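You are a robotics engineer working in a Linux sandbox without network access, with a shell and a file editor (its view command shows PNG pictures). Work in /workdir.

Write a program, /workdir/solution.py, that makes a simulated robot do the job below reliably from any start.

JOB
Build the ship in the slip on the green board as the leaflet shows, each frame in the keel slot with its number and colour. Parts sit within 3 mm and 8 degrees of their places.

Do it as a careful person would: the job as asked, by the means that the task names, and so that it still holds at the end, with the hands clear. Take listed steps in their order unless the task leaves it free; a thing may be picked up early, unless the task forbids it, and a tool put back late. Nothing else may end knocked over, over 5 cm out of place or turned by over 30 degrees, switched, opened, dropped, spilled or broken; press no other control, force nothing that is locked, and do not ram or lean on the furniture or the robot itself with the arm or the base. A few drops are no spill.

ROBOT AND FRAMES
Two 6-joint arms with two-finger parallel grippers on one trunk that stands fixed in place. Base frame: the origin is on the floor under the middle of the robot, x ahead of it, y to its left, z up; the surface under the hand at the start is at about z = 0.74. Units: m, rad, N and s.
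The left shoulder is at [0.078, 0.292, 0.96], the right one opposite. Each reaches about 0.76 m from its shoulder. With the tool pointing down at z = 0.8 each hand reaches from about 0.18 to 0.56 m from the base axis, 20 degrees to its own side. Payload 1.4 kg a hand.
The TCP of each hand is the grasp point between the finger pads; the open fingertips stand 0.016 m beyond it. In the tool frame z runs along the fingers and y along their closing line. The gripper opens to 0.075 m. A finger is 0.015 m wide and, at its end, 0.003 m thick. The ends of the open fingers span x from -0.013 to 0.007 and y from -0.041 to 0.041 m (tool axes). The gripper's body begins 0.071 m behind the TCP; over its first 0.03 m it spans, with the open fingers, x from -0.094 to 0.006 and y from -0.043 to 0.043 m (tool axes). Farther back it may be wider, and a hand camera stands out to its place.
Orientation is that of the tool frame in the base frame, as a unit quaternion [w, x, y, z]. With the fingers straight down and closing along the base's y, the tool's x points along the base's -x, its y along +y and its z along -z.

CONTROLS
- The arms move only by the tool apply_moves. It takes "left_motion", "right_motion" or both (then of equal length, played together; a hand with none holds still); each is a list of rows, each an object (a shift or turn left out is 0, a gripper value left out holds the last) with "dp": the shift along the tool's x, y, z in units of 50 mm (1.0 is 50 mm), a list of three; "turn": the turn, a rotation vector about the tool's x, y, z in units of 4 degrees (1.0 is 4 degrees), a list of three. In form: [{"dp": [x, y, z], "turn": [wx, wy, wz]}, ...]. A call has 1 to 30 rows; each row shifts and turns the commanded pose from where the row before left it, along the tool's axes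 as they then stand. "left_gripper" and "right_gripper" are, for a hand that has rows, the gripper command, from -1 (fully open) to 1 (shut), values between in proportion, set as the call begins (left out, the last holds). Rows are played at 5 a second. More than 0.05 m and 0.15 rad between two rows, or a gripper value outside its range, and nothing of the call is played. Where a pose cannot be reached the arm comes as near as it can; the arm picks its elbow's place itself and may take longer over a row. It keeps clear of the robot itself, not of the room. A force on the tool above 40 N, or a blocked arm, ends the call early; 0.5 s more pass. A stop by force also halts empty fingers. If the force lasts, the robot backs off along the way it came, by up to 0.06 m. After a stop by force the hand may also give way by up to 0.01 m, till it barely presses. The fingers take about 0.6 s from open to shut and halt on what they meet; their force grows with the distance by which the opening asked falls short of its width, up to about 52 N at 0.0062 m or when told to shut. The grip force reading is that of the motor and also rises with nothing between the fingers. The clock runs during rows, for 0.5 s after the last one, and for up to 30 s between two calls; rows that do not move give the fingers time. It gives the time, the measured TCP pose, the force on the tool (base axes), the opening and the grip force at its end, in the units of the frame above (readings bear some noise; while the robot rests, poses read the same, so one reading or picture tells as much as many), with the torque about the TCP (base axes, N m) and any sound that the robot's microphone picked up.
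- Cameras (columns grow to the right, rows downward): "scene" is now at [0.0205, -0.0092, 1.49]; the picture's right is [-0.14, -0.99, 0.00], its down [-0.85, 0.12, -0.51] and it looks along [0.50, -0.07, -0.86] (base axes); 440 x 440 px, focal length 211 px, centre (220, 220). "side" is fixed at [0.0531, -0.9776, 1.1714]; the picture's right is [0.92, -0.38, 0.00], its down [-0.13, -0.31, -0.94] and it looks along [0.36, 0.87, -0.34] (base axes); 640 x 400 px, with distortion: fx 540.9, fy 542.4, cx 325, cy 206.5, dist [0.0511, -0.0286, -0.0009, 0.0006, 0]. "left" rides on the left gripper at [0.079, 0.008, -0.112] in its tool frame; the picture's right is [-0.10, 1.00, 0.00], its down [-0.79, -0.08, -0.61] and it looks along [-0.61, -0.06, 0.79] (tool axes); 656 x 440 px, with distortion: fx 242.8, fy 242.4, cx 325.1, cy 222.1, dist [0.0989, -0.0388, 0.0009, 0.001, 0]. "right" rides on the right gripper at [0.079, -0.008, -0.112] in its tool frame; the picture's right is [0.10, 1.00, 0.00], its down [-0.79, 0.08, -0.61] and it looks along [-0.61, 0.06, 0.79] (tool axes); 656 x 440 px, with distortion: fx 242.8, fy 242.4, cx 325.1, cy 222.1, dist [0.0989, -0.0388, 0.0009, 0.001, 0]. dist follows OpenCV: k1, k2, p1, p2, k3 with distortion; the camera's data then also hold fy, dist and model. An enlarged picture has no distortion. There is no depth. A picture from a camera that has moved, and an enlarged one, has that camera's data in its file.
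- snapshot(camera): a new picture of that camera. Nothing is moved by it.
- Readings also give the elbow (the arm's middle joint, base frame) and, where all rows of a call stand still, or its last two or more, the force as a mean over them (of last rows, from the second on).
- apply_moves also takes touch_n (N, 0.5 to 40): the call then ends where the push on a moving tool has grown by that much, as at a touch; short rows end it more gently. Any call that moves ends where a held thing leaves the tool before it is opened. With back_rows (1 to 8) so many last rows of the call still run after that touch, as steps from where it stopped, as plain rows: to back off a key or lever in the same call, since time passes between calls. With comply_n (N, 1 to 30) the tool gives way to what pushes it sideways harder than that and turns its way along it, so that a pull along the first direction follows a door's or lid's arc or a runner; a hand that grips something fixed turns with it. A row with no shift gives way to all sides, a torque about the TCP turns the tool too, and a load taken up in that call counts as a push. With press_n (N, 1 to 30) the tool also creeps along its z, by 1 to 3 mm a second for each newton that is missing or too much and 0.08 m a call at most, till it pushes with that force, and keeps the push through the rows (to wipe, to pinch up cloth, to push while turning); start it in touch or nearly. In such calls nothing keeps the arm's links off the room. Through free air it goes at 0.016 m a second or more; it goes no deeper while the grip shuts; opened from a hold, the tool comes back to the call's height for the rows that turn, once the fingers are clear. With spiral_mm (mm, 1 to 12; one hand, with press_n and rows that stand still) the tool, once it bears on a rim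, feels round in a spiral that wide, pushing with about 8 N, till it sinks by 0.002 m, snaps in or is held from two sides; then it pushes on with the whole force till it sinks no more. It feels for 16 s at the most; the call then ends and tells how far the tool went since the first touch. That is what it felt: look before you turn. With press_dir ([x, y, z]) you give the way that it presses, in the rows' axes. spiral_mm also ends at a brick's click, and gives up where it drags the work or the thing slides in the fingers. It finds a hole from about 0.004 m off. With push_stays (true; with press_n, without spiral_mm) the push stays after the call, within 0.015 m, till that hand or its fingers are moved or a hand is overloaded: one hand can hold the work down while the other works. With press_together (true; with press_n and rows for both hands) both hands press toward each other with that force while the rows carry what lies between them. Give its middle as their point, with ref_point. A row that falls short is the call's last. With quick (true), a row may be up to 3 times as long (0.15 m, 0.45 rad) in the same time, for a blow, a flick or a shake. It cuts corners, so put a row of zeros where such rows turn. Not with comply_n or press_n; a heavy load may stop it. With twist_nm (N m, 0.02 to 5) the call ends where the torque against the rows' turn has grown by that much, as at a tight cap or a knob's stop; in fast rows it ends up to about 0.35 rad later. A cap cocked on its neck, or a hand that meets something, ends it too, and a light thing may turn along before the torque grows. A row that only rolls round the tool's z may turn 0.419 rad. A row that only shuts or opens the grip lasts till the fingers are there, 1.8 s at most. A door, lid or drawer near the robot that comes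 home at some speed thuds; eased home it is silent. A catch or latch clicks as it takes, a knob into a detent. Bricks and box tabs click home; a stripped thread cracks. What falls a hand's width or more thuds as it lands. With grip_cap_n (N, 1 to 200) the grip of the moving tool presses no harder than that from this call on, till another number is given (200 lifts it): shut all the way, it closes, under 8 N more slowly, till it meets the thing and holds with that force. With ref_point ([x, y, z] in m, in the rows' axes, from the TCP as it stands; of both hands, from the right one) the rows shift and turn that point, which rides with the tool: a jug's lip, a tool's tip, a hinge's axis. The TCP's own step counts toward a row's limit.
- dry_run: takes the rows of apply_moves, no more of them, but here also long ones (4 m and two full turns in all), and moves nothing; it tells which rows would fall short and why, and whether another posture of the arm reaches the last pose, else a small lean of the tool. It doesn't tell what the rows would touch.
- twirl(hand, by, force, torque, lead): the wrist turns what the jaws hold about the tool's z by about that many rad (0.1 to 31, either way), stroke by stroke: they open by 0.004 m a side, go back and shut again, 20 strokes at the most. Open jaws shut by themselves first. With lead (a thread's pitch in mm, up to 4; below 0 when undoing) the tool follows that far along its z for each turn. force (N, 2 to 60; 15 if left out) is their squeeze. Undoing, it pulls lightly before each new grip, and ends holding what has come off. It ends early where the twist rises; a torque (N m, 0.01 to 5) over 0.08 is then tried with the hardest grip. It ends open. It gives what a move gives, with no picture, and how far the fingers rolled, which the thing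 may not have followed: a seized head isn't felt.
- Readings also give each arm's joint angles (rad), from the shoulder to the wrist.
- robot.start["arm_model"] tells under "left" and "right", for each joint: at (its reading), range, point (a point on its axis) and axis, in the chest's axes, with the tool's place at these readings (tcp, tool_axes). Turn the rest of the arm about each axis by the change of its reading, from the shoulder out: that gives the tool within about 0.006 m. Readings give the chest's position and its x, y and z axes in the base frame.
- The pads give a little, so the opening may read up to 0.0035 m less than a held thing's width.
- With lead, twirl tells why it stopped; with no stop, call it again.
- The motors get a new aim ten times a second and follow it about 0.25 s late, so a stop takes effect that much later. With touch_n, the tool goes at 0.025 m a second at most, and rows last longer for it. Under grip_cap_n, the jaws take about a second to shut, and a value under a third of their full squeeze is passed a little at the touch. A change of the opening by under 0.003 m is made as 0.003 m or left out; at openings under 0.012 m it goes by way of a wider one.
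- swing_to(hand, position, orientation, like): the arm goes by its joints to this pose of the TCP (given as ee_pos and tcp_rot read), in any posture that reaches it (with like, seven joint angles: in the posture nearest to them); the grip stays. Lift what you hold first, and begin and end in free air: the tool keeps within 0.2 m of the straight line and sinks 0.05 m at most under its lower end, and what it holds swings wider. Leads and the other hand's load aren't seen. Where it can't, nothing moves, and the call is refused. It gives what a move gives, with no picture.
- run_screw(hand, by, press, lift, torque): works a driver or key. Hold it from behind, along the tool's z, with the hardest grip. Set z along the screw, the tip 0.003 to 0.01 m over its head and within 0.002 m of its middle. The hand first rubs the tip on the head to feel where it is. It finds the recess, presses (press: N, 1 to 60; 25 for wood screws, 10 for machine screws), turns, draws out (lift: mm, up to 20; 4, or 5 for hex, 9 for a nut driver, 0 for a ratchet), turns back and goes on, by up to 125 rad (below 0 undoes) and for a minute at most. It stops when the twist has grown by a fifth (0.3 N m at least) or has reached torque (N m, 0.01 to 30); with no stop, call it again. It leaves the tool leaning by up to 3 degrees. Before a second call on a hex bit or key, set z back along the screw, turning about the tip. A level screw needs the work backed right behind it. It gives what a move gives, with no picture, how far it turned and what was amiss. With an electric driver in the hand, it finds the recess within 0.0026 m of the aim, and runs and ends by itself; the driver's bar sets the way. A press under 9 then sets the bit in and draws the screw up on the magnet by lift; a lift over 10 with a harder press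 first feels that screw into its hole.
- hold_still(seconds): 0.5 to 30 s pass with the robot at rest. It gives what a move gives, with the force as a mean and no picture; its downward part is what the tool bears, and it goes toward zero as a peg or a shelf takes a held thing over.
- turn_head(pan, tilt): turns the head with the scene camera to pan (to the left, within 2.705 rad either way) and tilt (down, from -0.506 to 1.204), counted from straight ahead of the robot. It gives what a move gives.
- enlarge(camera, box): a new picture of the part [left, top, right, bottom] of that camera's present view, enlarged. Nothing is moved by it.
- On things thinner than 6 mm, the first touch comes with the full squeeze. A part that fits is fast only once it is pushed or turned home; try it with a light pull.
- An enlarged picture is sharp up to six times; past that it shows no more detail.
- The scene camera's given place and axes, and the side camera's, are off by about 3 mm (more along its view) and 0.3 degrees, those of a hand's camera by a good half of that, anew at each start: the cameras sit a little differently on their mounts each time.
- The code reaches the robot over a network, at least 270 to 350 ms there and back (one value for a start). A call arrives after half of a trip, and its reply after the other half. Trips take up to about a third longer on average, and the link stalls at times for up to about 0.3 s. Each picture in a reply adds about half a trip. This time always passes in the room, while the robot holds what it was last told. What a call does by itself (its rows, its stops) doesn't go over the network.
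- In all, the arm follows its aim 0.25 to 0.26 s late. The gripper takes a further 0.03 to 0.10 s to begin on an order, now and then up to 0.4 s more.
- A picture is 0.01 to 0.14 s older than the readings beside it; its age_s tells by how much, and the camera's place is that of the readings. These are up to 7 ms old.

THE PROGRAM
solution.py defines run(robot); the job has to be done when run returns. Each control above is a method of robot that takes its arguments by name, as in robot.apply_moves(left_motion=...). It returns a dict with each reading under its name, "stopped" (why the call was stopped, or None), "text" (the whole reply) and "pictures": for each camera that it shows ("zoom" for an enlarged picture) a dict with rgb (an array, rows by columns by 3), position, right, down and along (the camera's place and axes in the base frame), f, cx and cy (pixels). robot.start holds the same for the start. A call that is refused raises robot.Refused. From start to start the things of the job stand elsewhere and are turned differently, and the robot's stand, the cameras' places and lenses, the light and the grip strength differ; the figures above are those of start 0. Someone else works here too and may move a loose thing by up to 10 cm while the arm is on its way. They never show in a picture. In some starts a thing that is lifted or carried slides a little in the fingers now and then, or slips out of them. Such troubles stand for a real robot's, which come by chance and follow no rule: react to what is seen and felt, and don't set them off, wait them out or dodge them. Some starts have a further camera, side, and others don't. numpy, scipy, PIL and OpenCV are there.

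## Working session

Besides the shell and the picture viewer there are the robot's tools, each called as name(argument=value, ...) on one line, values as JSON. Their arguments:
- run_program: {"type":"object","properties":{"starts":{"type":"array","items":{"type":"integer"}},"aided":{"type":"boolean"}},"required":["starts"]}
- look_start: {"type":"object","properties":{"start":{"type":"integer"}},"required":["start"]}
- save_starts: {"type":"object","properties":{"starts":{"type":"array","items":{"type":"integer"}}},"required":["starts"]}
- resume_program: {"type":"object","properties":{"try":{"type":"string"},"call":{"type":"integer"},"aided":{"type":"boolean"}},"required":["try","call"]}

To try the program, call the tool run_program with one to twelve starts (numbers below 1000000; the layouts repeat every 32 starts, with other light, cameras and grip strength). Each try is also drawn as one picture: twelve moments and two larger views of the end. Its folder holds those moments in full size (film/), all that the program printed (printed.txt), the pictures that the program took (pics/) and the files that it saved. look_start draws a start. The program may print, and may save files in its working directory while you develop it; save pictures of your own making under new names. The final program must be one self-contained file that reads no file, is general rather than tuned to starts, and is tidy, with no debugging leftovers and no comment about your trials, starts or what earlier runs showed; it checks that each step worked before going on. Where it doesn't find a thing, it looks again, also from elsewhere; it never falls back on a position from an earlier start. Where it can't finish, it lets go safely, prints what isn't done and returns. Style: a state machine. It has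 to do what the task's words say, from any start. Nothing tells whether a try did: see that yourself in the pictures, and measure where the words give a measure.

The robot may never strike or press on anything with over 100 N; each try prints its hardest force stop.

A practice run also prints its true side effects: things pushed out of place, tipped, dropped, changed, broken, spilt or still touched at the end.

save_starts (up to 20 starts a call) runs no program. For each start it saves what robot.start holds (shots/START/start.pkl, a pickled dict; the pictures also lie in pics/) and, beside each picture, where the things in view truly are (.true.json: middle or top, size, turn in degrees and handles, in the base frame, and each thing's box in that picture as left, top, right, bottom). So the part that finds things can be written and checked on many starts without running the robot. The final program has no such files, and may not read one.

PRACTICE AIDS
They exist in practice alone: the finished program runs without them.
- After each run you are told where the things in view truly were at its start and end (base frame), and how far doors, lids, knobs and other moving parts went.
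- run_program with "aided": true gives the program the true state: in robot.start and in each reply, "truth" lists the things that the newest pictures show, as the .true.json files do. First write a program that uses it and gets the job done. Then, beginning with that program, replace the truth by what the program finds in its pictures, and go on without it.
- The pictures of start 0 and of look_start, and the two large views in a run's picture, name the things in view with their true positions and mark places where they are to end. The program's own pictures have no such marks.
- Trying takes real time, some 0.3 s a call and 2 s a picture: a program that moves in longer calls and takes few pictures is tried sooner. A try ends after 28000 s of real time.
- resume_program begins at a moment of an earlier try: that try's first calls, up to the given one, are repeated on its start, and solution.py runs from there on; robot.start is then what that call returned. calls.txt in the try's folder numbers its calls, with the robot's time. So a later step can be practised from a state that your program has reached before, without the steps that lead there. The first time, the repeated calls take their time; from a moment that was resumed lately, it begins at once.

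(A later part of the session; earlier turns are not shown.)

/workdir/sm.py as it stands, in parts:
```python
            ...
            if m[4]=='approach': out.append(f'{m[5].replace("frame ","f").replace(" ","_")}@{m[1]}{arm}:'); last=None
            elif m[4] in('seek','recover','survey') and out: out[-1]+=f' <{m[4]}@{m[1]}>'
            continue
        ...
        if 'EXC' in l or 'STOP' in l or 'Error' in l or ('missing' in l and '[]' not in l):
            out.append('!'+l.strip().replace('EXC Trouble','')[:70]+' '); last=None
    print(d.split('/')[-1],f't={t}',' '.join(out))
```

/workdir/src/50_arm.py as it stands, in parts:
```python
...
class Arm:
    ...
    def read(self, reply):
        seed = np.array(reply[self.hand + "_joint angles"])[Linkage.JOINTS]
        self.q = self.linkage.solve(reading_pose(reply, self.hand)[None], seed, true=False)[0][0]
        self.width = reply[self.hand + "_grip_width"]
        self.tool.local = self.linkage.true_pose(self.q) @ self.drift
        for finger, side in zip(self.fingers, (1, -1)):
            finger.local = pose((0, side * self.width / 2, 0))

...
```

run_program(starts=[0,6,1], aided=true)

```text
start 0: the program ran to its end; ended at 851 s after 407 calls; force stops 0; side effects: none; picture: runs/025_start0/film.png
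truly, at the start (base frame, m): plywood keel middle [0.33, -0.096, 0.783], turned -90.0 degrees; number one frame middle [0.37, 0.269, 0.773], turned -90.0 degrees; number two frame middle [0.51, 0.223, 0.773], turned -90.0 degrees; number three frame middle [0.37, 0.177, 0.773], turned -90.0 degrees; number four frame middle [0.51, 0.315, 0.773], turned -90.0 degrees; number five frame middle [0.37, 0.315, 0.773], turned -90.0 degrees; number six frame middle [0.51, 0.177, 0.773], turned -90.0 degrees; number seven frame middle [0.37, 0.223, 0.773], turned -90.0 degrees; number eight frame middle [0.51, 0.269, 0.773], turned -90.0 degrees; number nine frame middle [0.51, 0.131, 0.773], turned -90.0 degrees; aft deck middle [0.57, -0.399, 0.755], turned 16.0 degrees; fore deck middle [0.43, -0.398, 0.755], turned -90.0 degrees; white deckhouse middle [0.275, -0.192, 0.759], turned -112.0 degrees; cargo grating middle [0.391, -0.271, 0.755], turned 133.0 degrees; brass capstan middle [0.452, -0.504, 0.756], turned -150.0 degrees; water cask middle [0.4, 0.13, 0.755], turned 150.0 degrees
truly, at the end (base frame, m): plywood keel middle [0.47, -0.102, 0.797], turned -90.0 degrees; number one frame middle [0.47, 0.034, 0.803], turned -90.0 degrees; number two frame middle [0.47, 0.004, 0.803], turned -90.0 degrees; number three frame middle [0.47, -0.026, 0.803], turned -90.0 degrees; number four frame middle [0.47, -0.055, 0.803], turned -90.0 degrees; number five frame middle [0.47, -0.085, 0.803], turned -90.0 degrees; number six frame middle [0.47, -0.115, 0.803], turned -90.0 degrees; number seven frame middle [0.47, -0.145, 0.803], turned -90.0 degrees; number eight frame middle [0.47, -0.176, 0.803], turned -90.0 degrees; number nine frame middle [0.47, -0.205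, 0.803], turned -89.0 degrees; aft deck middle [0.471, -0.007, 0.831], turned -90.0 degrees; fore deck middle [0.471, -0.162, 0.831], turned -90.0 degrees; white deckhouse middle [0.471, 0.0, 0.839], turned -90.0 degrees; cargo grating middle [0.391, -0.271, 0.755], turned 133.0 degrees; brass capstan middle [0.452, -0.504, 0.756], turned -150.0 degrees; water cask middle [0.4, 0.13, 0.755], turned 150.0 degrees
work_in: the fore deck does not go in
check: the deckhouse sits 2.9 mm and 0.9 degrees off
recover: the right arm cannot reach that far
recover: the right arm cannot reach that far
recover: the right arm cannot reach that far
Not done: deckhouse, grating, far cask, near cask, capstan, aft mast, fore mast

start 6: the program ran to its end; ended at 458 s after 243 calls; force stops 0; side effects: ship keel is still touched; picture: runs/025_start6/film.png
truly, at the start (base frame, m): plywood keel middle [0.33, -0.046, 0.783], turned -90.0 degrees; number one frame middle [0.37, 0.319, 0.773], turned -90.0 degrees; number two frame middle [0.51, 0.273, 0.773], turned -90.0 degrees; number three frame middle [0.37, 0.227, 0.773], turned -90.0 degrees; number four frame middle [0.51, 0.365, 0.773], turned -90.0 degrees; number five frame middle [0.37, 0.365, 0.773], turned -90.0 degrees; number six frame middle [0.51, 0.227, 0.773], turned -90.0 degrees; number seven frame middle [0.37, 0.273, 0.773], turned -90.0 degrees; number eight frame middle [0.51, 0.319, 0.773], turned -90.0 degrees; number nine frame middle [0.51, 0.181, 0.773], turned -90.0 degrees; aft deck middle [0.591, -0.364, 0.755], turned -35.0 degrees; fore deck middle [0.43, -0.348, 0.755], turned -90.0 degrees; white deckhouse middle [0.271, -0.181, 0.759], turned -96.0 degrees; cargo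 grating middle [0.267, -0.325, 0.755], turned 175.0 degrees; brass capstan middle [0.372, -0.206, 0.756], turned 124.0 degrees; water cask middle [0.56, -0.093, 0.755], turned -118.0 degrees
truly, at the end (base frame, m): plywood keel middle [0.468, -0.056, 0.823], turned -90.0 degrees; number one frame middle [0.37, 0.319, 0.773], turned -90.0 degrees; number two frame middle [0.51, 0.273, 0.773], turned -90.0 degrees; number three frame middle [0.37, 0.227, 0.773], turned -90.0 degrees; number four frame middle [0.51, 0.365, 0.773], turned -90.0 degrees; number five frame middle [0.37, 0.365, 0.773], turned -90.0 degrees; number six frame middle [0.51, 0.227, 0.773], turned -90.0 degrees; number seven frame middle [0.37, 0.273, 0.773], turned -90.0 degrees; number eight frame middle [0.51, 0.319, 0.773], turned -90.0 degrees; number nine frame middle [0.51, 0.181, 0.773], turned -90.0 degrees; aft deck middle [0.591, -0.364, 0.755], turned -35.0 degrees; fore deck middle [0.43, -0.348, 0.755], turned -90.0 degrees; white deckhouse middle [0.271, -0.181, 0.759], turned -96.0 degrees; cargo grating middle [0.267, -0.325, 0.755], turned 175.0 degrees; brass capstan middle [0.372, -0.206, 0.756], turned 124.0 degrees; water cask middle [0.56, -0.093, 0.755], turned -118.0 degrees
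work_in: the keel does not go in
work_in: the keel does not go in
work_in: the keel does not go in
Not done: keel, frame 1, frame 2, frame 3, frame 4, frame 5, frame 6, frame 7, frame 8, frame 9, aft deck, fore deck, deckhouse, grating, far cask, near cask, capstan, aft mast, fore mast

start 1: the program ran to its end; ended at 575 s after 271 calls; force stops 0; side effects: ship frame is still touched; picture: runs/025_start1/film.png
truly, at the start (base frame, m): plywood keel middle [0.38, -0.046, 0.783], turned -90.0 degrees; number one frame middle [0.42, 0.319, 0.773], turned -90.0 degrees; number two frame middle [0.56, 0.273, 0.773], turned -90.0 degrees; number three frame middle [0.42, 0.227, 0.773], turned -90.0 degrees; number four frame middle [0.56, 0.365, 0.773], turned -90.0 degrees; number five frame middle [0.42, 0.365, 0.773], turned -90.0 degrees; number six frame middle [0.56, 0.227, 0.773], turned -90.0 degrees; number seven frame middle [0.42, 0.273, 0.773], turned -90.0 degrees; number eight frame middle [0.56, 0.319, 0.773], turned -90.0 degrees; number nine frame middle [0.56, 0.181, 0.773], turned -90.0 degrees; aft deck middle [0.648, -0.351, 0.755], turned -29.0 degrees; fore deck middle [0.48, -0.348, 0.755], turned -90.0 degrees; white deckhouse middle [0.401, -0.276, 0.759], turned -112.0 degrees; cargo grating middle [0.307, -0.467, 0.754], turned 12.0 degrees; brass capstan middle [0.41, -0.442, 0.756], turned 111.0 degrees; water cask middle [0.35, -0.181, 0.755], turned -113.0 degrees
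truly, at the end (base frame, m): plywood keel middle [0.52, -0.051, 0.797], turned -90.0 degrees; number one frame middle [0.52, 0.085, 0.803], turned -90.0 degrees; number two frame middle [0.52, 0.055, 0.803], turned -90.0 degrees; number three frame middle [0.52, 0.026, 0.803], turned -90.0 degrees; number four frame middle [0.52, -0.004, 0.803], turned -90.0 degrees; number five frame middle [0.52, -0.034, 0.803], turned -90.0 degrees; number six frame middle [0.52, -0.064, 0.803], turned -90.0 degrees; number seven frame middle [0.52, -0.094, 0.803], turned -90.0 degrees; number eight frame middle [0.521, -0.125, 0.803], turned -90.0 degrees; number nine frame middle [0.515, -0.154, 0.848], turned -90.0 degrees; aft deck middle [0.648, -0.351, 0.755], turned -29.0 degrees; fore deck middle [0.48, -0.348, 0.755], turned -90.0 degrees; white deckhouse middle [0.401, -0.276, 0.759], turned -112.0 degrees; cargo grating middle [0.307, -0.467, 0.754], turned 12.0 degrees; brass capstan middle [0.41, -0.442, 0.756], turned 111.0 degrees; water cask middle [0.35, -0.181, 0.755], turned -113.0 degrees
each that far
recover: the left arm cannot reach that far
recover: the left arm cannot reach that far
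recover: the left arm cannot reach that far
recover: the left arm cannot reach that far
recover: the left arm cannot reach that far
recover: the left arm cannot reach that far
recover: the left arm cannot reach that far
recover: the left arm cannot reach that far
recover: the left arm cannot reach that far
recover: the left arm cannot reach that far
recover: the left arm cannot reach that far
recover: the left arm cannot reach that far
recover: the left arm cannot reach that far
recover: the left arm cannot reach that far
recover: the left arm cannot reach that far
recover: the left arm cannot reach that far
recover: the left arm cannot reach that far
recover: the left arm cannot reach that far
recover: the left arm cannot reach that far
recover: the left arm cannot reach that far
recover: the left arm cannot reach that far
recover: the left arm cannot reach that far
recover: the left arm cannot reach that far
recover: the left arm cannot reach that far
recover: the left arm cannot reach that far
recover: the left arm cannot reach that far
recover: the left arm cannot reach that far
recover: the left arm cannot reach that far
recover: the left arm cannot reach that far
recover: the left arm cannot reach that far
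recover: the left arm cannot reach that far
recover: the left arm cannot reach that far
recover: the left arm cannot reach that far
recover: the left arm cannot reach that far
recover: the left arm cannot reach that far
recover: the left arm cannot reach that far
recover: the left arm cannot reach that far
recover: the left arm cannot reach that far
recover: the left arm cannot reach that far
recover: the left arm cannot reach that far
recover: the left arm cannot reach that far
recover: the left arm cannot reach that far
recover: the left arm cannot reach that far
recover: the left arm cannot reach that far
recover: the left arm cannot reach that far
recover: the left arm cannot reach that far
recover: the left arm cannot reach that far
recover: the left arm cannot reach that far
recover: the left arm cannot reach that far
recover: the left arm cannot reach that far
recover: the left arm cannot reach that far
recover: the left arm cannot reach that far
recover: the left arm cannot reach that far
recover: the left arm cannot reach that far
Not done: frame 9, aft deck, fore deck, deckhouse, grating, far cask, near cask, capstan, aft mast, fore mast
```

```bash
cd /workdir && python3 - <<'E'
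s=open('sm.py').read()
s=s.replace("out.append('!'+l.strip().replace('EXC Trouble','')[:70]+' '); last=None","e='!'+l.strip().replace('EXC Trouble','')[:70]+' '; last=None\n            if sum(o.startswith(e) for o in out)<3: out.append(e)")
s=s.replace("elif m[4] in('seek','recover','survey') and out: out[-1]+=","elif m[4] in('seek','survey') and out: out[-1]+=")
open('sm.py','w').write(s)
E
./sm.py 025; ./lg 025_start6 | grep -E 'gate' | sed 's/ F .*//' | head -16;  ./lg 025_start0 | awk '/choose frame 9/{p=1} p' | grep -E 'gate|TRUTH|plan' | sed 's/ F .*//' | head -60
```

```text
025_start0 t=845 keel@22R:5111 f1@57L:3122 f2@85L:2111 f3@106L:4111 f4@131L:4221 f5@160L:4121 f6@187L:3171 f7@223L:3251 f8@256L:4131 f9@287R:2111 aft_deck@309R:4131 fore_deck@340R:31 !('the fore deck does not go in') 3331 deckhouse@380R:311 !('the deckhouse sits 2.9 mm and 0.9 degrees off')  !('the right arm cannot reach that far')  !('the right arm cannot reach that far')  !('the right arm cannot reach that far') 
025_start1 t=574 keel@20R:3113 f1@55L:4111 f2@81L:3111 f3@104L:3111 f4@127L:2111 f5@149L:4121 f6@176L:2151 f7@206L:3151 f8@237L:2121 f9@260L:1 !('the left arm cannot reach that far')  !('the left arm cannot reach that far')  !('the left arm cannot reach that far') 
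025_start6 t=455 keel@22R:3785111332 !('the keel does not go in') 41211111531511223 !('the keel does not go in') 229 !('the keel does not go in') 
 gate 19 f008 [-2.5 -0.1 17.9][-2.1 -0.4 29.8] r[2.7 0.1 -0.1] aim [-0.6 -0.4 -0.6 -0.4] d [1.1 0.1 1.1]
 gate 19 f009 [-1.3 -0.8 19.7][-0.7 -1.1 31.5] r[2.7 0. -0.1] aim [-0.6 -0.4 -0.6 -0.4] d [0.3 0.1 -0.1]
 gate 19 f009 [-1.3 -0.8 19.7][-0.7 -1.1 31.5] r[2.7 0. -0.1] aim [-0.6 -0.4 -0.6 -0.4] d [0.3 0.1 -0.1]
 gate 6 f010 [-2. -2.2 12.5][-0.7 -2.6 26.] r[3. 0.2 -0.3] aim [-0.6 -0.4 -0.6 -0.4] d [0.6 1.1 -6.2]
 gate 6 f011 [2. -0.7 13.7][1. -0.9 23.7] r[2.2 -0.3 0.2] aim [0.2 0.5 -0.3 0.7] d [-1.1 0.7 -6.4]
 gate 6 f012 [1.1 0.1 13.8][0.5 -0.2 25.5] r[2.6 -0.2 0.1] aim [-0.8 0.5 -0.8 0.7] d [-1. 0.2 -7.]
 gate 6 f013 [1. 0.3 11.1][1. 0.1 20.6] r[2.1 -0.6 -0.] aim [-0.8 0.5 -0.8 0.7] d [-3.2 -1.8 -6.6]
 gate 6 f014 [-0.2 0.5 10.4][0.2 0.1 24.5] r[3.1 -0.2 -0.1] aim [-1.2 0.2 -1.1 0.4] d [-0.7 0. -4.6]
 gate 6 f015 [-0.3 0.9 9.][0.7 0.5 23.7] r[3.3 -0.6 -0.3] aim [-1.2 0.2 -1.1 0.4] d [-2.5 -0.9 -6.3]
 gate 6 f016 [0.6 0.1 9.7][-0.6 -0.2 22.5] r[2.9 -0.1 0.3] aim [-0.9 -0.4 -1.3 -0.1] d [-1. -0.5 -3.8]
 gate 3 f017 [3.5 -0. 8.7][3.2 -0.3 20.] r[2.5 -0.5 0.1] aim [-0.9 -0.4 -1.3 -0.1] d [-2.4 0. -9.6]
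 gate 3 f018 [-0.3 -1.4 8.8][0.1 -1.4 11.7] r[0.6 -0.5 -0.1] aim [-2.2 -0.4 -2.3 -0.] d [-2.1 1.1 -6.6]
 gate 3 f019 [-0.7 0. 8.9][0.1 0. 11.2] r[0.5 -0.2 -0.2] aim [-1.6 0.2 -1.8 0.4] d [-1.2 0.7 -6.3]
 gate 3 f020 [-0.9 -0.2 6.3][0.3 -0.2 9.5] r[0.7 -0.4 -0.3] aim [-1.6 0.2 -1.8 0.4] d [-3.1 -1.2 -7.5]
 gate 3 f021 [-0.8 0.3 5.2][0.4 0.2 11.5] r[1.4 -0.1 -0.3] aim [-0.9 0.1 -1.6 0.3] d [-0.6 0.9 -4.1]
 gate 3 f022 [-0.7 0.3 5.1][0.5 0.2 10.2] r[1.1 -0.4 -0.3] aim [-0.9 0.1 -1.6 0.3] d [-2.2 -1.5 -6.7]
 plan aft deck right cost 13.8 spot [0. -39. 16.5] lean 49 to keel [0. 79. 61.3]
 gate 12.5 f133 [-2.7 1.6 12.8][-2.1 1.9 21.2] r[-4. -0.1 0.3] aim [-0.6 -0.4 -0.6 -0.4] d [0.3 -0.5 -0.]
 gate 12.5 f134 [-2. 1.2 12.2][-1.4 1.5 20.6] r[-4. -0.1 0.3] aim [-0.6 -0.4 -0.6 -0.4] d [0.2 -0.4 0.3]
 gate 12.5 f135 [-0.7 -0.6 11.8][-0.5 -0.2 20.7] r[-4.3 0.2 0.1] aim [-0.6 -0.4 -0.6 -0.4] d [0.1 -0. 0.1]
 gate 12.5 f135 [-0.7 -0.6 11.8][-0.5 -0.2 20.7] r[-4.3 0.2 0.1] aim [-0.6 -0.4 -0.6 -0.4] d [0.1 -0. 0.1]
 gate 3.5 f136 [0.2 -0.2 5.][0. 0.1 13.6] r[-4.1 -0.1 -0.1] aim [-0.6 -0.4 -0.6 -0.4] d [-0.5 -0.1 -1.3]
 gate 1.5 f137 [-0.5 0.2 6.6][0.6 0.3 9.8] r[-1.6 -2.1 0.5] aim [-0.6 -0.4 -0.6 -0.4] d [-2. -0.5 -6.]
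 gate 1.5 f138 [-0.5 0.2 6.7][0.6 0.2 9.9] r[-1.5 -2.7 0.5] aim [-0.6 -0.4 -0.6 -0.4] d [-2.5 -1.6 -8.7]
 gate 1.5 f139 [0.5 -0.2 0.8][-0.5 -0.1 3.2] r[-1.2 0. -0.5] aim [-0.4 -0.4 -0.8 -0.5] d [-0.9 -0.6 -0.3]
 gate -2 f140 [0.4 -0. 0.5][-0.2 -0. 0.7] r[-0.1 -0.3 -0.3] aim [-0.4 -0.4 -0.8 -0.5] d [-1.1 -0.3 -2.8]
 TRUTH aft deck [0.471, -0.006, 0.831] [0.821, 0.841] -90.0 0 mine [471.7 -12.1 830.7]
 plan fore deck right cost 1.9 spot [0. -7. 16.5] lean 7 to keel [0. -75. 61.3]
 gate 12.5 f146 [-0.8 2.8 14.2][-1.3 2.5 22.9] r[4.2 -0.3 0.2] aim [-0.7 -0.2 -0.7 -0.2] d [-0.1 0.1 -1.4]
 gate 12.5 f147 [-0.8 -0.1 12.9][-1.3 -0.4 21.2] r[3.9 0.1 0.2] aim [-0.7 -0.2 -0.7 -0.2] d [-0. -0.3 -0.1]
 gate 12.5 f147 [-0.8 -0.1 12.9][-1.3 -0.4 21.2] r[3.9 0.1 0.2] aim [-0.7 -0.2 -0.7 -0.2] d [-0. -0.3 -0.1]
 gate 3.5 f149 [1. -1.2 9.4][-7.4 -1.5 10.6] r[0.6 -0.9 4.] aim [-0.7 -0.2 -0.7 -0.2] d [0.5 -0.4 -2.4]
 gate 12.5 f151 [0.4 0.1 11.7][-0. -0.3 20.9] r[4.4 -0.3 0.2] aim [-0.7 -0.2 -0.7 -0.2] d [-0.7 -0.2 0.3]
 gate 12.5 f152 [-0.9 -0.8 12.8][-0.8 -1. 20.5] r[3.7 -0.1 -0.1] aim [-0.7 -0.2 -0.7 -0.2] d [0.1 0.4 0.]
 gate 12.5 f152 [-0.9 -0.8 12.8][-0.8 -1. 20.5] r[3.7 -0.1 -0.1] aim [-0.7 -0.2 -0.7 -0.2] d [0.1 0.4 0.]
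 gate 3.5 f153 [-1.3 -0.3 9.6][-2.8 -0.5 16.5] r[3.3 -2.6 0.6] aim [-0.7 -0.2 -0.7 -0.2] d [-1.5 0.3 -5.2]
 gate 3.5 f154 [3.6 -0.2 9.7][2.8 -0.4 16.5] r[3.3 -0.1 0.4] aim [-0.2 -0.1 0.4 0.] d [-3.1 -0.2 -5.1]
 gate 3.5 f155 [0.1 -1. 5.6][0.4 -1.2 12.1] r[3.1 1.6 -0.1] aim [-1.7 -0. -1. 0.1] d [-0.1 0. -1.2]
 gate 1.5 f156 [0.3 -0.2 3.][0.5 -0.4 9.8] r[3.3 -1.3 -0.1] aim [-1.7 -0. -1. 0.1] d [-2.5 0.5 -3.3]
 gate 1.5 f157 [0.2 -0.3 3.7][0.5 -0.5 9.8] r[2.9 -1.1 -0.2] aim [-1.7 -0. -1. 0.1] d [-3.4 0.5 -7.3]
 gate 1.5 f158 [-0.4 -0.6 1.4][-0.2 -0.7 3.4] r[1. 0.5 -0.1] aim [-1.5 0. -1.1 0.2] d [-0.8 0.9 -0.2]
 gate -2 f159 [0.2 -0.7 0.5][0.1 -0.7 0.7] r[0.1 -0.5 0.1] aim [-1.5 0. -1.1 0.2] d [-1.6 0.7 -2.6]
 TRUTH fore deck [0.471, -0.162, 0.831] [0.821, 0.841] -90.0 0 mine [470.7 -168.1 831.]
 plan deckhouse right cost 4.4 spot [0. 0. 23.] lean 21 to aft deck [0. 7. 4.]
 gate 12.5 f165 [0.1 -1.2 10.8] r[0.2 -0. -0.2] aim [-0.6 -0.4] d [0.1 0. 1.3]
 gate 12.5 f166 [0.6 -0.1 13.6] r[0.1 0. -0.1] aim [-0.6 -0.4] d [-1.1 -0.6 -1.2]
 gate 12.5 f166 [0.6 -0.1 13.6] r[0.1 0. -0.1] aim [-0.6 -0.4] d [-1.1 -0.6 -1.2]
 gate 3.5 f167 [0.4 -0.2 4.1] r[0.2 0.3 -0.1] aim [-0.6 -0.4] d [-1.3 0.3 0.1]
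 gate -2 f168 [0.4 0.1 0.6] r[0.1 0. 0.1] aim [-0.6 -0.4] d [-0.7 -0.9 -2.7]
 plan deckhouse right cost 4.4 spot [0. 0. 23.] lean 21 to aft deck [0. 7. 4.]
```

```bash
cd /workdir && ls && wc -l src/*.py && cat mk.sh build.sh
```

```text
D.pkl
__pycache__
ba.py
build.sh
cam.py
dbg.py
dev.py
kin.py
kit_D.py
lg
loc006.pkl
loc006b.pkl
loc006c.pkl
loc006d.pkl
loc007.pkl
loc007b.pkl
m1.py
m2.py
m3.py
mk.sh
mont.py
pics
plan1.py
runs
shots
sm.py
solution.py
src
start0
t1.py
t10.py
t11.py
t12.py
t13.py
t14.py
t15.py
t16.py
t17.py
t18.py
t19.py
t2.py
t20.py
t21.py
t22.py
t23.py
t24.py
t25.py
t3.py
t4.py
t5.py
t6.py
t7.py
t8.py
t9.py
v
x1.py
x2.py
x3.py
x4.py
x5.py
x6.py
x7.py
x8.py
xhead.py
  113 src/10_base.py
  148 src/20_shape.py
  240 src/30_kit.py
  317 src/40_vision.py
  252 src/50_arm.py
   94 src/55_room.py
  109 src/60_find.py
  111 src/65_bench.py
  119 src/70_plan.py
  320 src/80_build.py
 1823 total
#!/bin/bash
# mk.sh LIMIT [SKIP] [START]: dev build with instrumentation
cd /workdir
ST=$(python3 - <<'P'
import re
s=open('src/80_build.py').read(); a=s.index('# --- states'); b=s.index('# ---',a+10)
print(re.findall(r'def (\w+)\(self\)',s[a:b]))
P
)
sed "s/__LIMIT__/${1:-19}/; s/__SKIP__/${2:-0}/; s/__START__/${3:-0}/; s/__STATES__/$ST/" dbg.py > v/dbg_.py
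./build.sh v/dbg_.py
#!/bin/bash
# usage: build.sh [extra file]
cd /workdir; cat $(ls src/*.py | sort) $1 > solution.py; python3 -m py_compile solution.py && wc -l solution.py
```

```bash
cd /workdir && cat src/80_build.py
```

```text
# ----------------------------------------------------------------------------- the state machine

class Builder:
    """Builds the ship. Each state is a method that does one step, checks it, and returns the next state."""
    MOST_FAILURES = 3

    def __init__(self, robot):
        self.robot = robot
        self.bench = Workbench(robot)
        self.arms = [Arm(robot, hand) for hand in HANDS]
        self.arm = self.part = self.plan = None
        self.anchor = None                  # the held part's pose in the hand; None while the hand is empty
        self.aim = np.zeros((2, 3))         # how far beside their places the held part's two ends are aimed
        self.fetched = []                   # parts that were brought into reach ahead of their turn
        self.mishaps = 0

    def run(self):
        state = self.prepare
        while state:
            try:
                state = state()
            except (Trouble, self.robot.Refused) as trouble:
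                print(f"{state.__name__}: {trouble}")
                self.mishaps += 1
                state = self.recover if self.mishaps < 60 else None
        missing = [part.name for part in self.bench.parts if not part.seated]
        print("Not done: " + ", ".join(missing) if missing else "The ship is built.")

    # --- states

    def prepare(self):
        for arm in self.arms:
            arm.swing(arm.park_pose())
            arm.set_fingers(Arm.FULL_OPENING)
            arm.parked = True
        return self.survey

    def survey(self):
        self.park(self.arms)
        self.bench.survey(self.bench.overview())
        return self.choose

    def choose(self):
        waiting = [part for part in self.bench.parts if not part.seated]
        if not waiting or waiting[0].failures >= self.MOST_FAILURES:
            return self.finish
        early = hemmed_in(self.bench, self.arms) if len(waiting) == len(self.bench.parts) else None
        early = None if early in self.fetched else early
        self.part = early or waiting[0]
        if not self.part.found:
            return self.seek
        self.plan = make_plan(self.bench, self.arms, self.part, aside=bool(early))
        self.arm = self.plan.arm
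        self.park([arm for arm in self.arms if arm is not self.arm])
        return self.approach if self.arm.calibrated else self.calibrate

    def calibrate(self):
        """Learns from a few looks at the board where the hand and its camera truly are."""
        arm, bench = self.arm, self.bench
        for x, y, z, yaw, lean in [(0.3, 0.14, 0.96, 0, 5), (0.32, 0.2, 0.92, -50, 5), (0.34, 0.02, 0.92, 35, 20)]:
            y = arm.side * y + 0.5 * bench.board.pose[1, 3]
            self.go(arm, pose((x, y, z), tool_turn(arm.side * yaw * DEG, lean * DEG)), Arm.FULL_OPENING)
            view, bodies = arm.view(), bench.bodies() + arm.fingers
            if not arm.calibrated:
                match_colours(view, bodies, arm.tool, arm.doubt())
            free = {arm.tool: leeway(0.004, 1 * DEG), arm.camera: leeway(0.0015, 0)}
            fit = Fit([view], bodies, bench.landmarks + arm.fingers, free, [0.01, 0.004, 0.002, 0.001], 60)
            if fit.support(bench.landmarks)[0] > 0.42:
                arm.trust(fit.covariance(arm.tool))
                arm.calibrated = True
            else:
                fit.undo()
        if not arm.calibrated:
            raise Trouble(f"the {arm.hand} camera does not make out the board")
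        return self.choose

    def approach(self):
        """Goes to just over the part and finds it in the hand's camera."""
        part, plan = self.part, self.plan
        self.go(self.arm, self.hover(), plan.width + SPARE)
        before = part.pose
        if not self.look_at_loose(0.003):
            part.found = False
            return self.seek
        return self.grasp if pose_gap(before, part.pose)[0] < 0.008 else self.choose

    def grasp(self):
        arm, part, plan = self.arm, self.part, self.plan
        arm.lower(part.pose @ plan.grip)
        if not self.look_at_loose(0.0015):
            part.found = False
            self.rise(0.04)
            return self.seek
        if pose_gap(arm.tool.pose, part.pose @ plan.grip)[0] > 0.002:
            arm.lower(part.pose @ plan.grip)
        if pose_gap(arm.tool.pose, part.pose @ plan.grip)[0] > 0.005:
            raise Trouble(f"the fingers do not get down to the {part.name}")
        arm.set_fingers(0)
        if not self.holds():
            raise Trouble(f"the fingers shut to {arm.width / MM:.1f} mm on the {part.name}")
        part.hang_on(arm.tool)
        self.anchor = part.local = squeezed(part, plan.grip)
        self.rise(0.03)
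        self.look_at_load(2, with_place=False)
        self.anchor = part.local
        return self.carry

    def carry(self):
        self.aim = np.zeros((2, 3))
        self.go(self.arm, raised(self.tool_at(self.plan.place.gates[0]), 0.012))
        self.look_at_load(1)
        return self.line_up

    def line_up(self):
        """Brings the part to just over its place."""
        gate = self.plan.place.gates[0]
        self.aim[:] = self.bias()
        for attempt in range(8):
            self.arm.lower(self.tool_at(gate))
            self.look_at_load(1)
            if norm((self.gaps() - self.aim)[:, :2], axis=1).max() < 0.001 + 0.0003 * attempt:
                return self.work_in
        raise Trouble(f"the {self.part.name} cannot be lined up")

    def work_in(self):
        """Lowers the part from gate to gate. Where it lands on a rim, it is lifted a little and aimed anew."""
        arm, gates = self.arm, self.plan.place.gates
        level = pushes = 0
        for _ in range(32):
            gaps = self.gaps()
            across = norm(gaps[:, :2], axis=1).max()
            allowed = np.array(gates[1:]) * MM + 0.003 + 0.006 * np.ptp(self.part.kind.ends) * MM
            before, level = level, 1 + (gaps[:, 2] < allowed).all(1).sum()
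            if across > 0.007:
                break
            if level == len(gates):
                return self.release
            if level > before:
                pushes = 0
                arm.glide(self.tool_at(gates[level]), Arm.CREEP)
            elif level == before and pushes < (3 if gates[level] == HOME else across < 0.0012):
                pushes += 1
                arm.glide(shifted(self.tool_at(gates[level]), pushes * 0.003 * (0.7 * arm.inward() - (0, 0, 1))), Arm.CREEP)
            else:
                pushes = 0
                self.aim = self.bias() + np.clip(0.7 * (self.aim - self.bias()) - 0.4 * gaps * (1, 1, 0), -0.002, 0.002)
                arm.descend(raised(self.tool_at(gates[level - 1]), 0.010 if level == 1 else 0.004), self.tool_at(gates[level]))
            self.look_at_load(1)
        raise Trouble(f"the {self.part.name} does not go in")

    def release(self):
        arm, part, place = self.arm, self.part, self.plan.place
        arm.glide(arm.tool.pose, Arm.CREEP)
        arm.set_fingers(self.plan.width + SPARE)
        part.hang_on(place.host)
        self.anchor = None
        self.rise(self.hover()[2, 3] - arm.tool.pose[2, 3])
        return self.check

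    def check(self):
        """Looks whether the part is where it was meant to be put."""
        part, place = self.part, self.plan.place
        part.local = place.local
        if not self.look_at_loose(0.0015):
            part.found = False
            return self.seek
        if place.host is part.host:
            middle = pose(part.shape.middle)
            shift, turn = pose_gap(part.local @ middle, place.local @ middle)
            if shift > 0.0026 or turn > 7 * DEG:
                raise Trouble(f"the {part.name} sits {shift / MM:.1f} mm and {turn / DEG:.1f} degrees off")
            part.local, part.seated = inv(place.local) @ part.local, True
            part.local = part.seat @ (part.local if not part.round and part.kind.turns == 1 else pose())
        elif part is not next(part for part in self.bench.parts if not part.seated):
            self.fetched.append(part)
        return self.choose

    def seek(self):
        """Looks for a part that is not where it was thought to be."""
        part, arm = self.part, self.arm
        part.failures += 1
        if arm and not arm.parked:
            near = apply(inv(self.bench.board.pose), apply(part.pose, part.shape.middle))[:2], np.array([0.13, 0.13])
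            view = self.look(arm, {}, None).view
            self.bench.find(part, view, near, arm.fingers)
        return self.choose if part.found else self.survey

    def recover(self):
        """Brings the arm back under control after a step that went wrong."""
        if self.part:
            self.part.failures += 1
        if self.arm is None:
            return self.prepare
        arm = self.arm
        if self.anchor is not None and self.holds():
            self.rise(0.02)
            if self.part.failures < self.MOST_FAILURES:
                return self.carry
            return None
        if self.anchor is not None:
            self.part.hang_on(self.bench.board)
            self.part.found, self.anchor = False, None
        arm.set_fingers(self.plan.width + SPARE)
        self.rise(0.03)
        return self.choose

    def finish(self):
        self.park(self.arms)

    # --- moving

    def go(self, arm, T, opening=None):
        """Takes a clear way to a pose, with whatever the hand holds."""
        held = self.part if self.anchor is not None and arm is self.arm else None
        skin = arm.skin(max(arm.width, opening or 0))
        if held:
            skin = np.vstack([skin, apply(held.local, held.skin)])
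        goal = arm.linkage.solve(T[None])[0][0]
        if pose_gap(arm.linkage.true_pose(goal), T)[0] > 0.01:
            raise Trouble(f"the {arm.hand} arm cannot reach that far")
        arm.travel(find_path(arm, goal, skin, self.bench.relief(but=held)), 0.7 if held else 1, opening)

    def park(self, arms):
        for arm in arms:
            if not arm.parked:
                self.go(arm, arm.park_pose())
                arm.parked = True

    def rise(self, height):
        self.arm.glide(raised(self.arm.tool.pose, height + 0.005), 0.008)

    def hover(self):
        """The tool's pose straight over its grip on the part, with the fingertips clear of the part."""
        T = self.part.pose @ self.plan.grip
        top = apply(self.part.pose, self.part.skin)[:, 2].max()
        return raised(T, top + 0.015 - apply(T, (0, 0, 0.016))[2])

    def ends(self):
        """The part's leading and trailing end as they are to lie, in the axes of its host."""
        return apply(self.plan.place.local, self.part.ends(self.plan.grip))

    def gaps(self):
        """How far the two ends are from there."""
        return apply(inv(self.plan.place.host.pose) @ self.part.pose, self.part.ends(self.plan.grip)) - self.ends()

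    def bias(self):
        """A part that touches down is shoved outward by the yielding arm, so it is aimed a little inward."""
        return 0.0007 * self.arm.inward() @ self.plan.place.host.pose[:3, :3] * (1, 1, 0)

    def tool_at(self, gate):
        """The tool's pose that holds the part over its place, with its two ends at the gate's heights."""
        place, shifts = self.plan.place, self.aim + np.outer(gate, (0, 0, MM))
        return place.host.pose @ moving_ends(self.ends(), shifts) @ place.local @ inv(self.part.local)

    def holds(self):
        return max(self.plan.width - 0.007, 0.0008) < self.arm.width < self.plan.width + 0.003

    # --- looking

    def look(self, arm, subjects, points, reach=0.0, view=None):
        """Fits the tool, and the subjects within their leeway, to a picture from the hand's camera."""
        bench, view = self.bench, view or arm.view(points)
        steady = bench.landmarks + [part for part in bench.parts if part.seated]
        watched = steady + [part for part in subjects if part not in steady]
        for host in {bench.parts[0], self.part.host} & set(steady) - {bench.slip}:
            host.local, subjects = host.seat, {host: host.play(), **subjects}
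        reach = max(reach, 0.008 if arm.fresh else 0.004)
        fit = Fit([view], bench.bodies() + arm.fingers, watched, {arm.tool: arm.doubt(), **subjects},
                  [reach, 0.003, 0.0015], 40)
        fit.view = view
        if fit.support(steady)[0] > 0.35:
            arm.trust(fit.covariance(arm.tool))
        return fit

    def look_at_loose(self, shift):
        """Whether the part is seen where it should be; its pose is set by what is seen."""
        part = self.part
        turn = np.clip(1.5 * shift / part.size, 1 * DEG, 5 * DEG)
        if part.parent is self.bench.board:
            basis = self.bench.resting_leeway(part, shift, turn)
        else:
            basis = part.leeway(shift, turn, part.shape.middle)
        points = np.vstack([apply(part.pose, part.skin), apply(self.arm.tool.pose, (0, 0, 0.016))])
        fit = self.look(self.arm, {part: basis}, points, 4 * shift)
        return fit.support([part])[0] > 0.35

    def look_at_load(self, slack, with_place=True):
        """Measures how the part lies in the hand and, if asked, where its place is."""
        arm, part, place = self.arm, self.part, self.plan.place
        if not self.holds():
            raise Trouble(f"the {part.name} has left the hand")
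        points, view = apply(part.pose, part.skin), None
        if with_place:
            points = np.vstack([points, apply(place.host.pose @ place.local, part.skin)])
        for scale in (slack, 8):
            part.local, hand = self.anchor, inv(self.anchor)
            basis = part.leeway(scale * np.array([0.6, 0.25, 0.6]) * MM, scale * np.array([0.4, 1, 0.6]) * DEG,
                                apply(hand, PAD), hand[:3, :3])
            fit = self.look(arm, {part: basis}, points, scale * 0.002, view)
            if fit.support([part])[0] > 0.42:
                if np.abs(fit.x[fit.spans[part]]).max() * scale > 2:
                    self.anchor = part.local
                return
            view = fit.view
        part.local = self.anchor
        raise Trouble(f"the {part.name} is not seen in the hand")


def squeezed(part, grip):
    """The part's pose in the hand once the fingers have shut and brought it between them."""
    spot, line = apply(grip, PAD), grip[:3, 1]
    if len(part.widths) > 4:
        line = unit(part.local[1, :3] * (1, 1, 0))
    T = turned_about(apply(part.local, spot), np.cross(part.local[:3, :3] @ line, (0, 1, 0))) @ part.local
    return shifted(T, (0, -apply(T, spot)[1], 0))


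def run(robot):
    Builder(robot).run()
```

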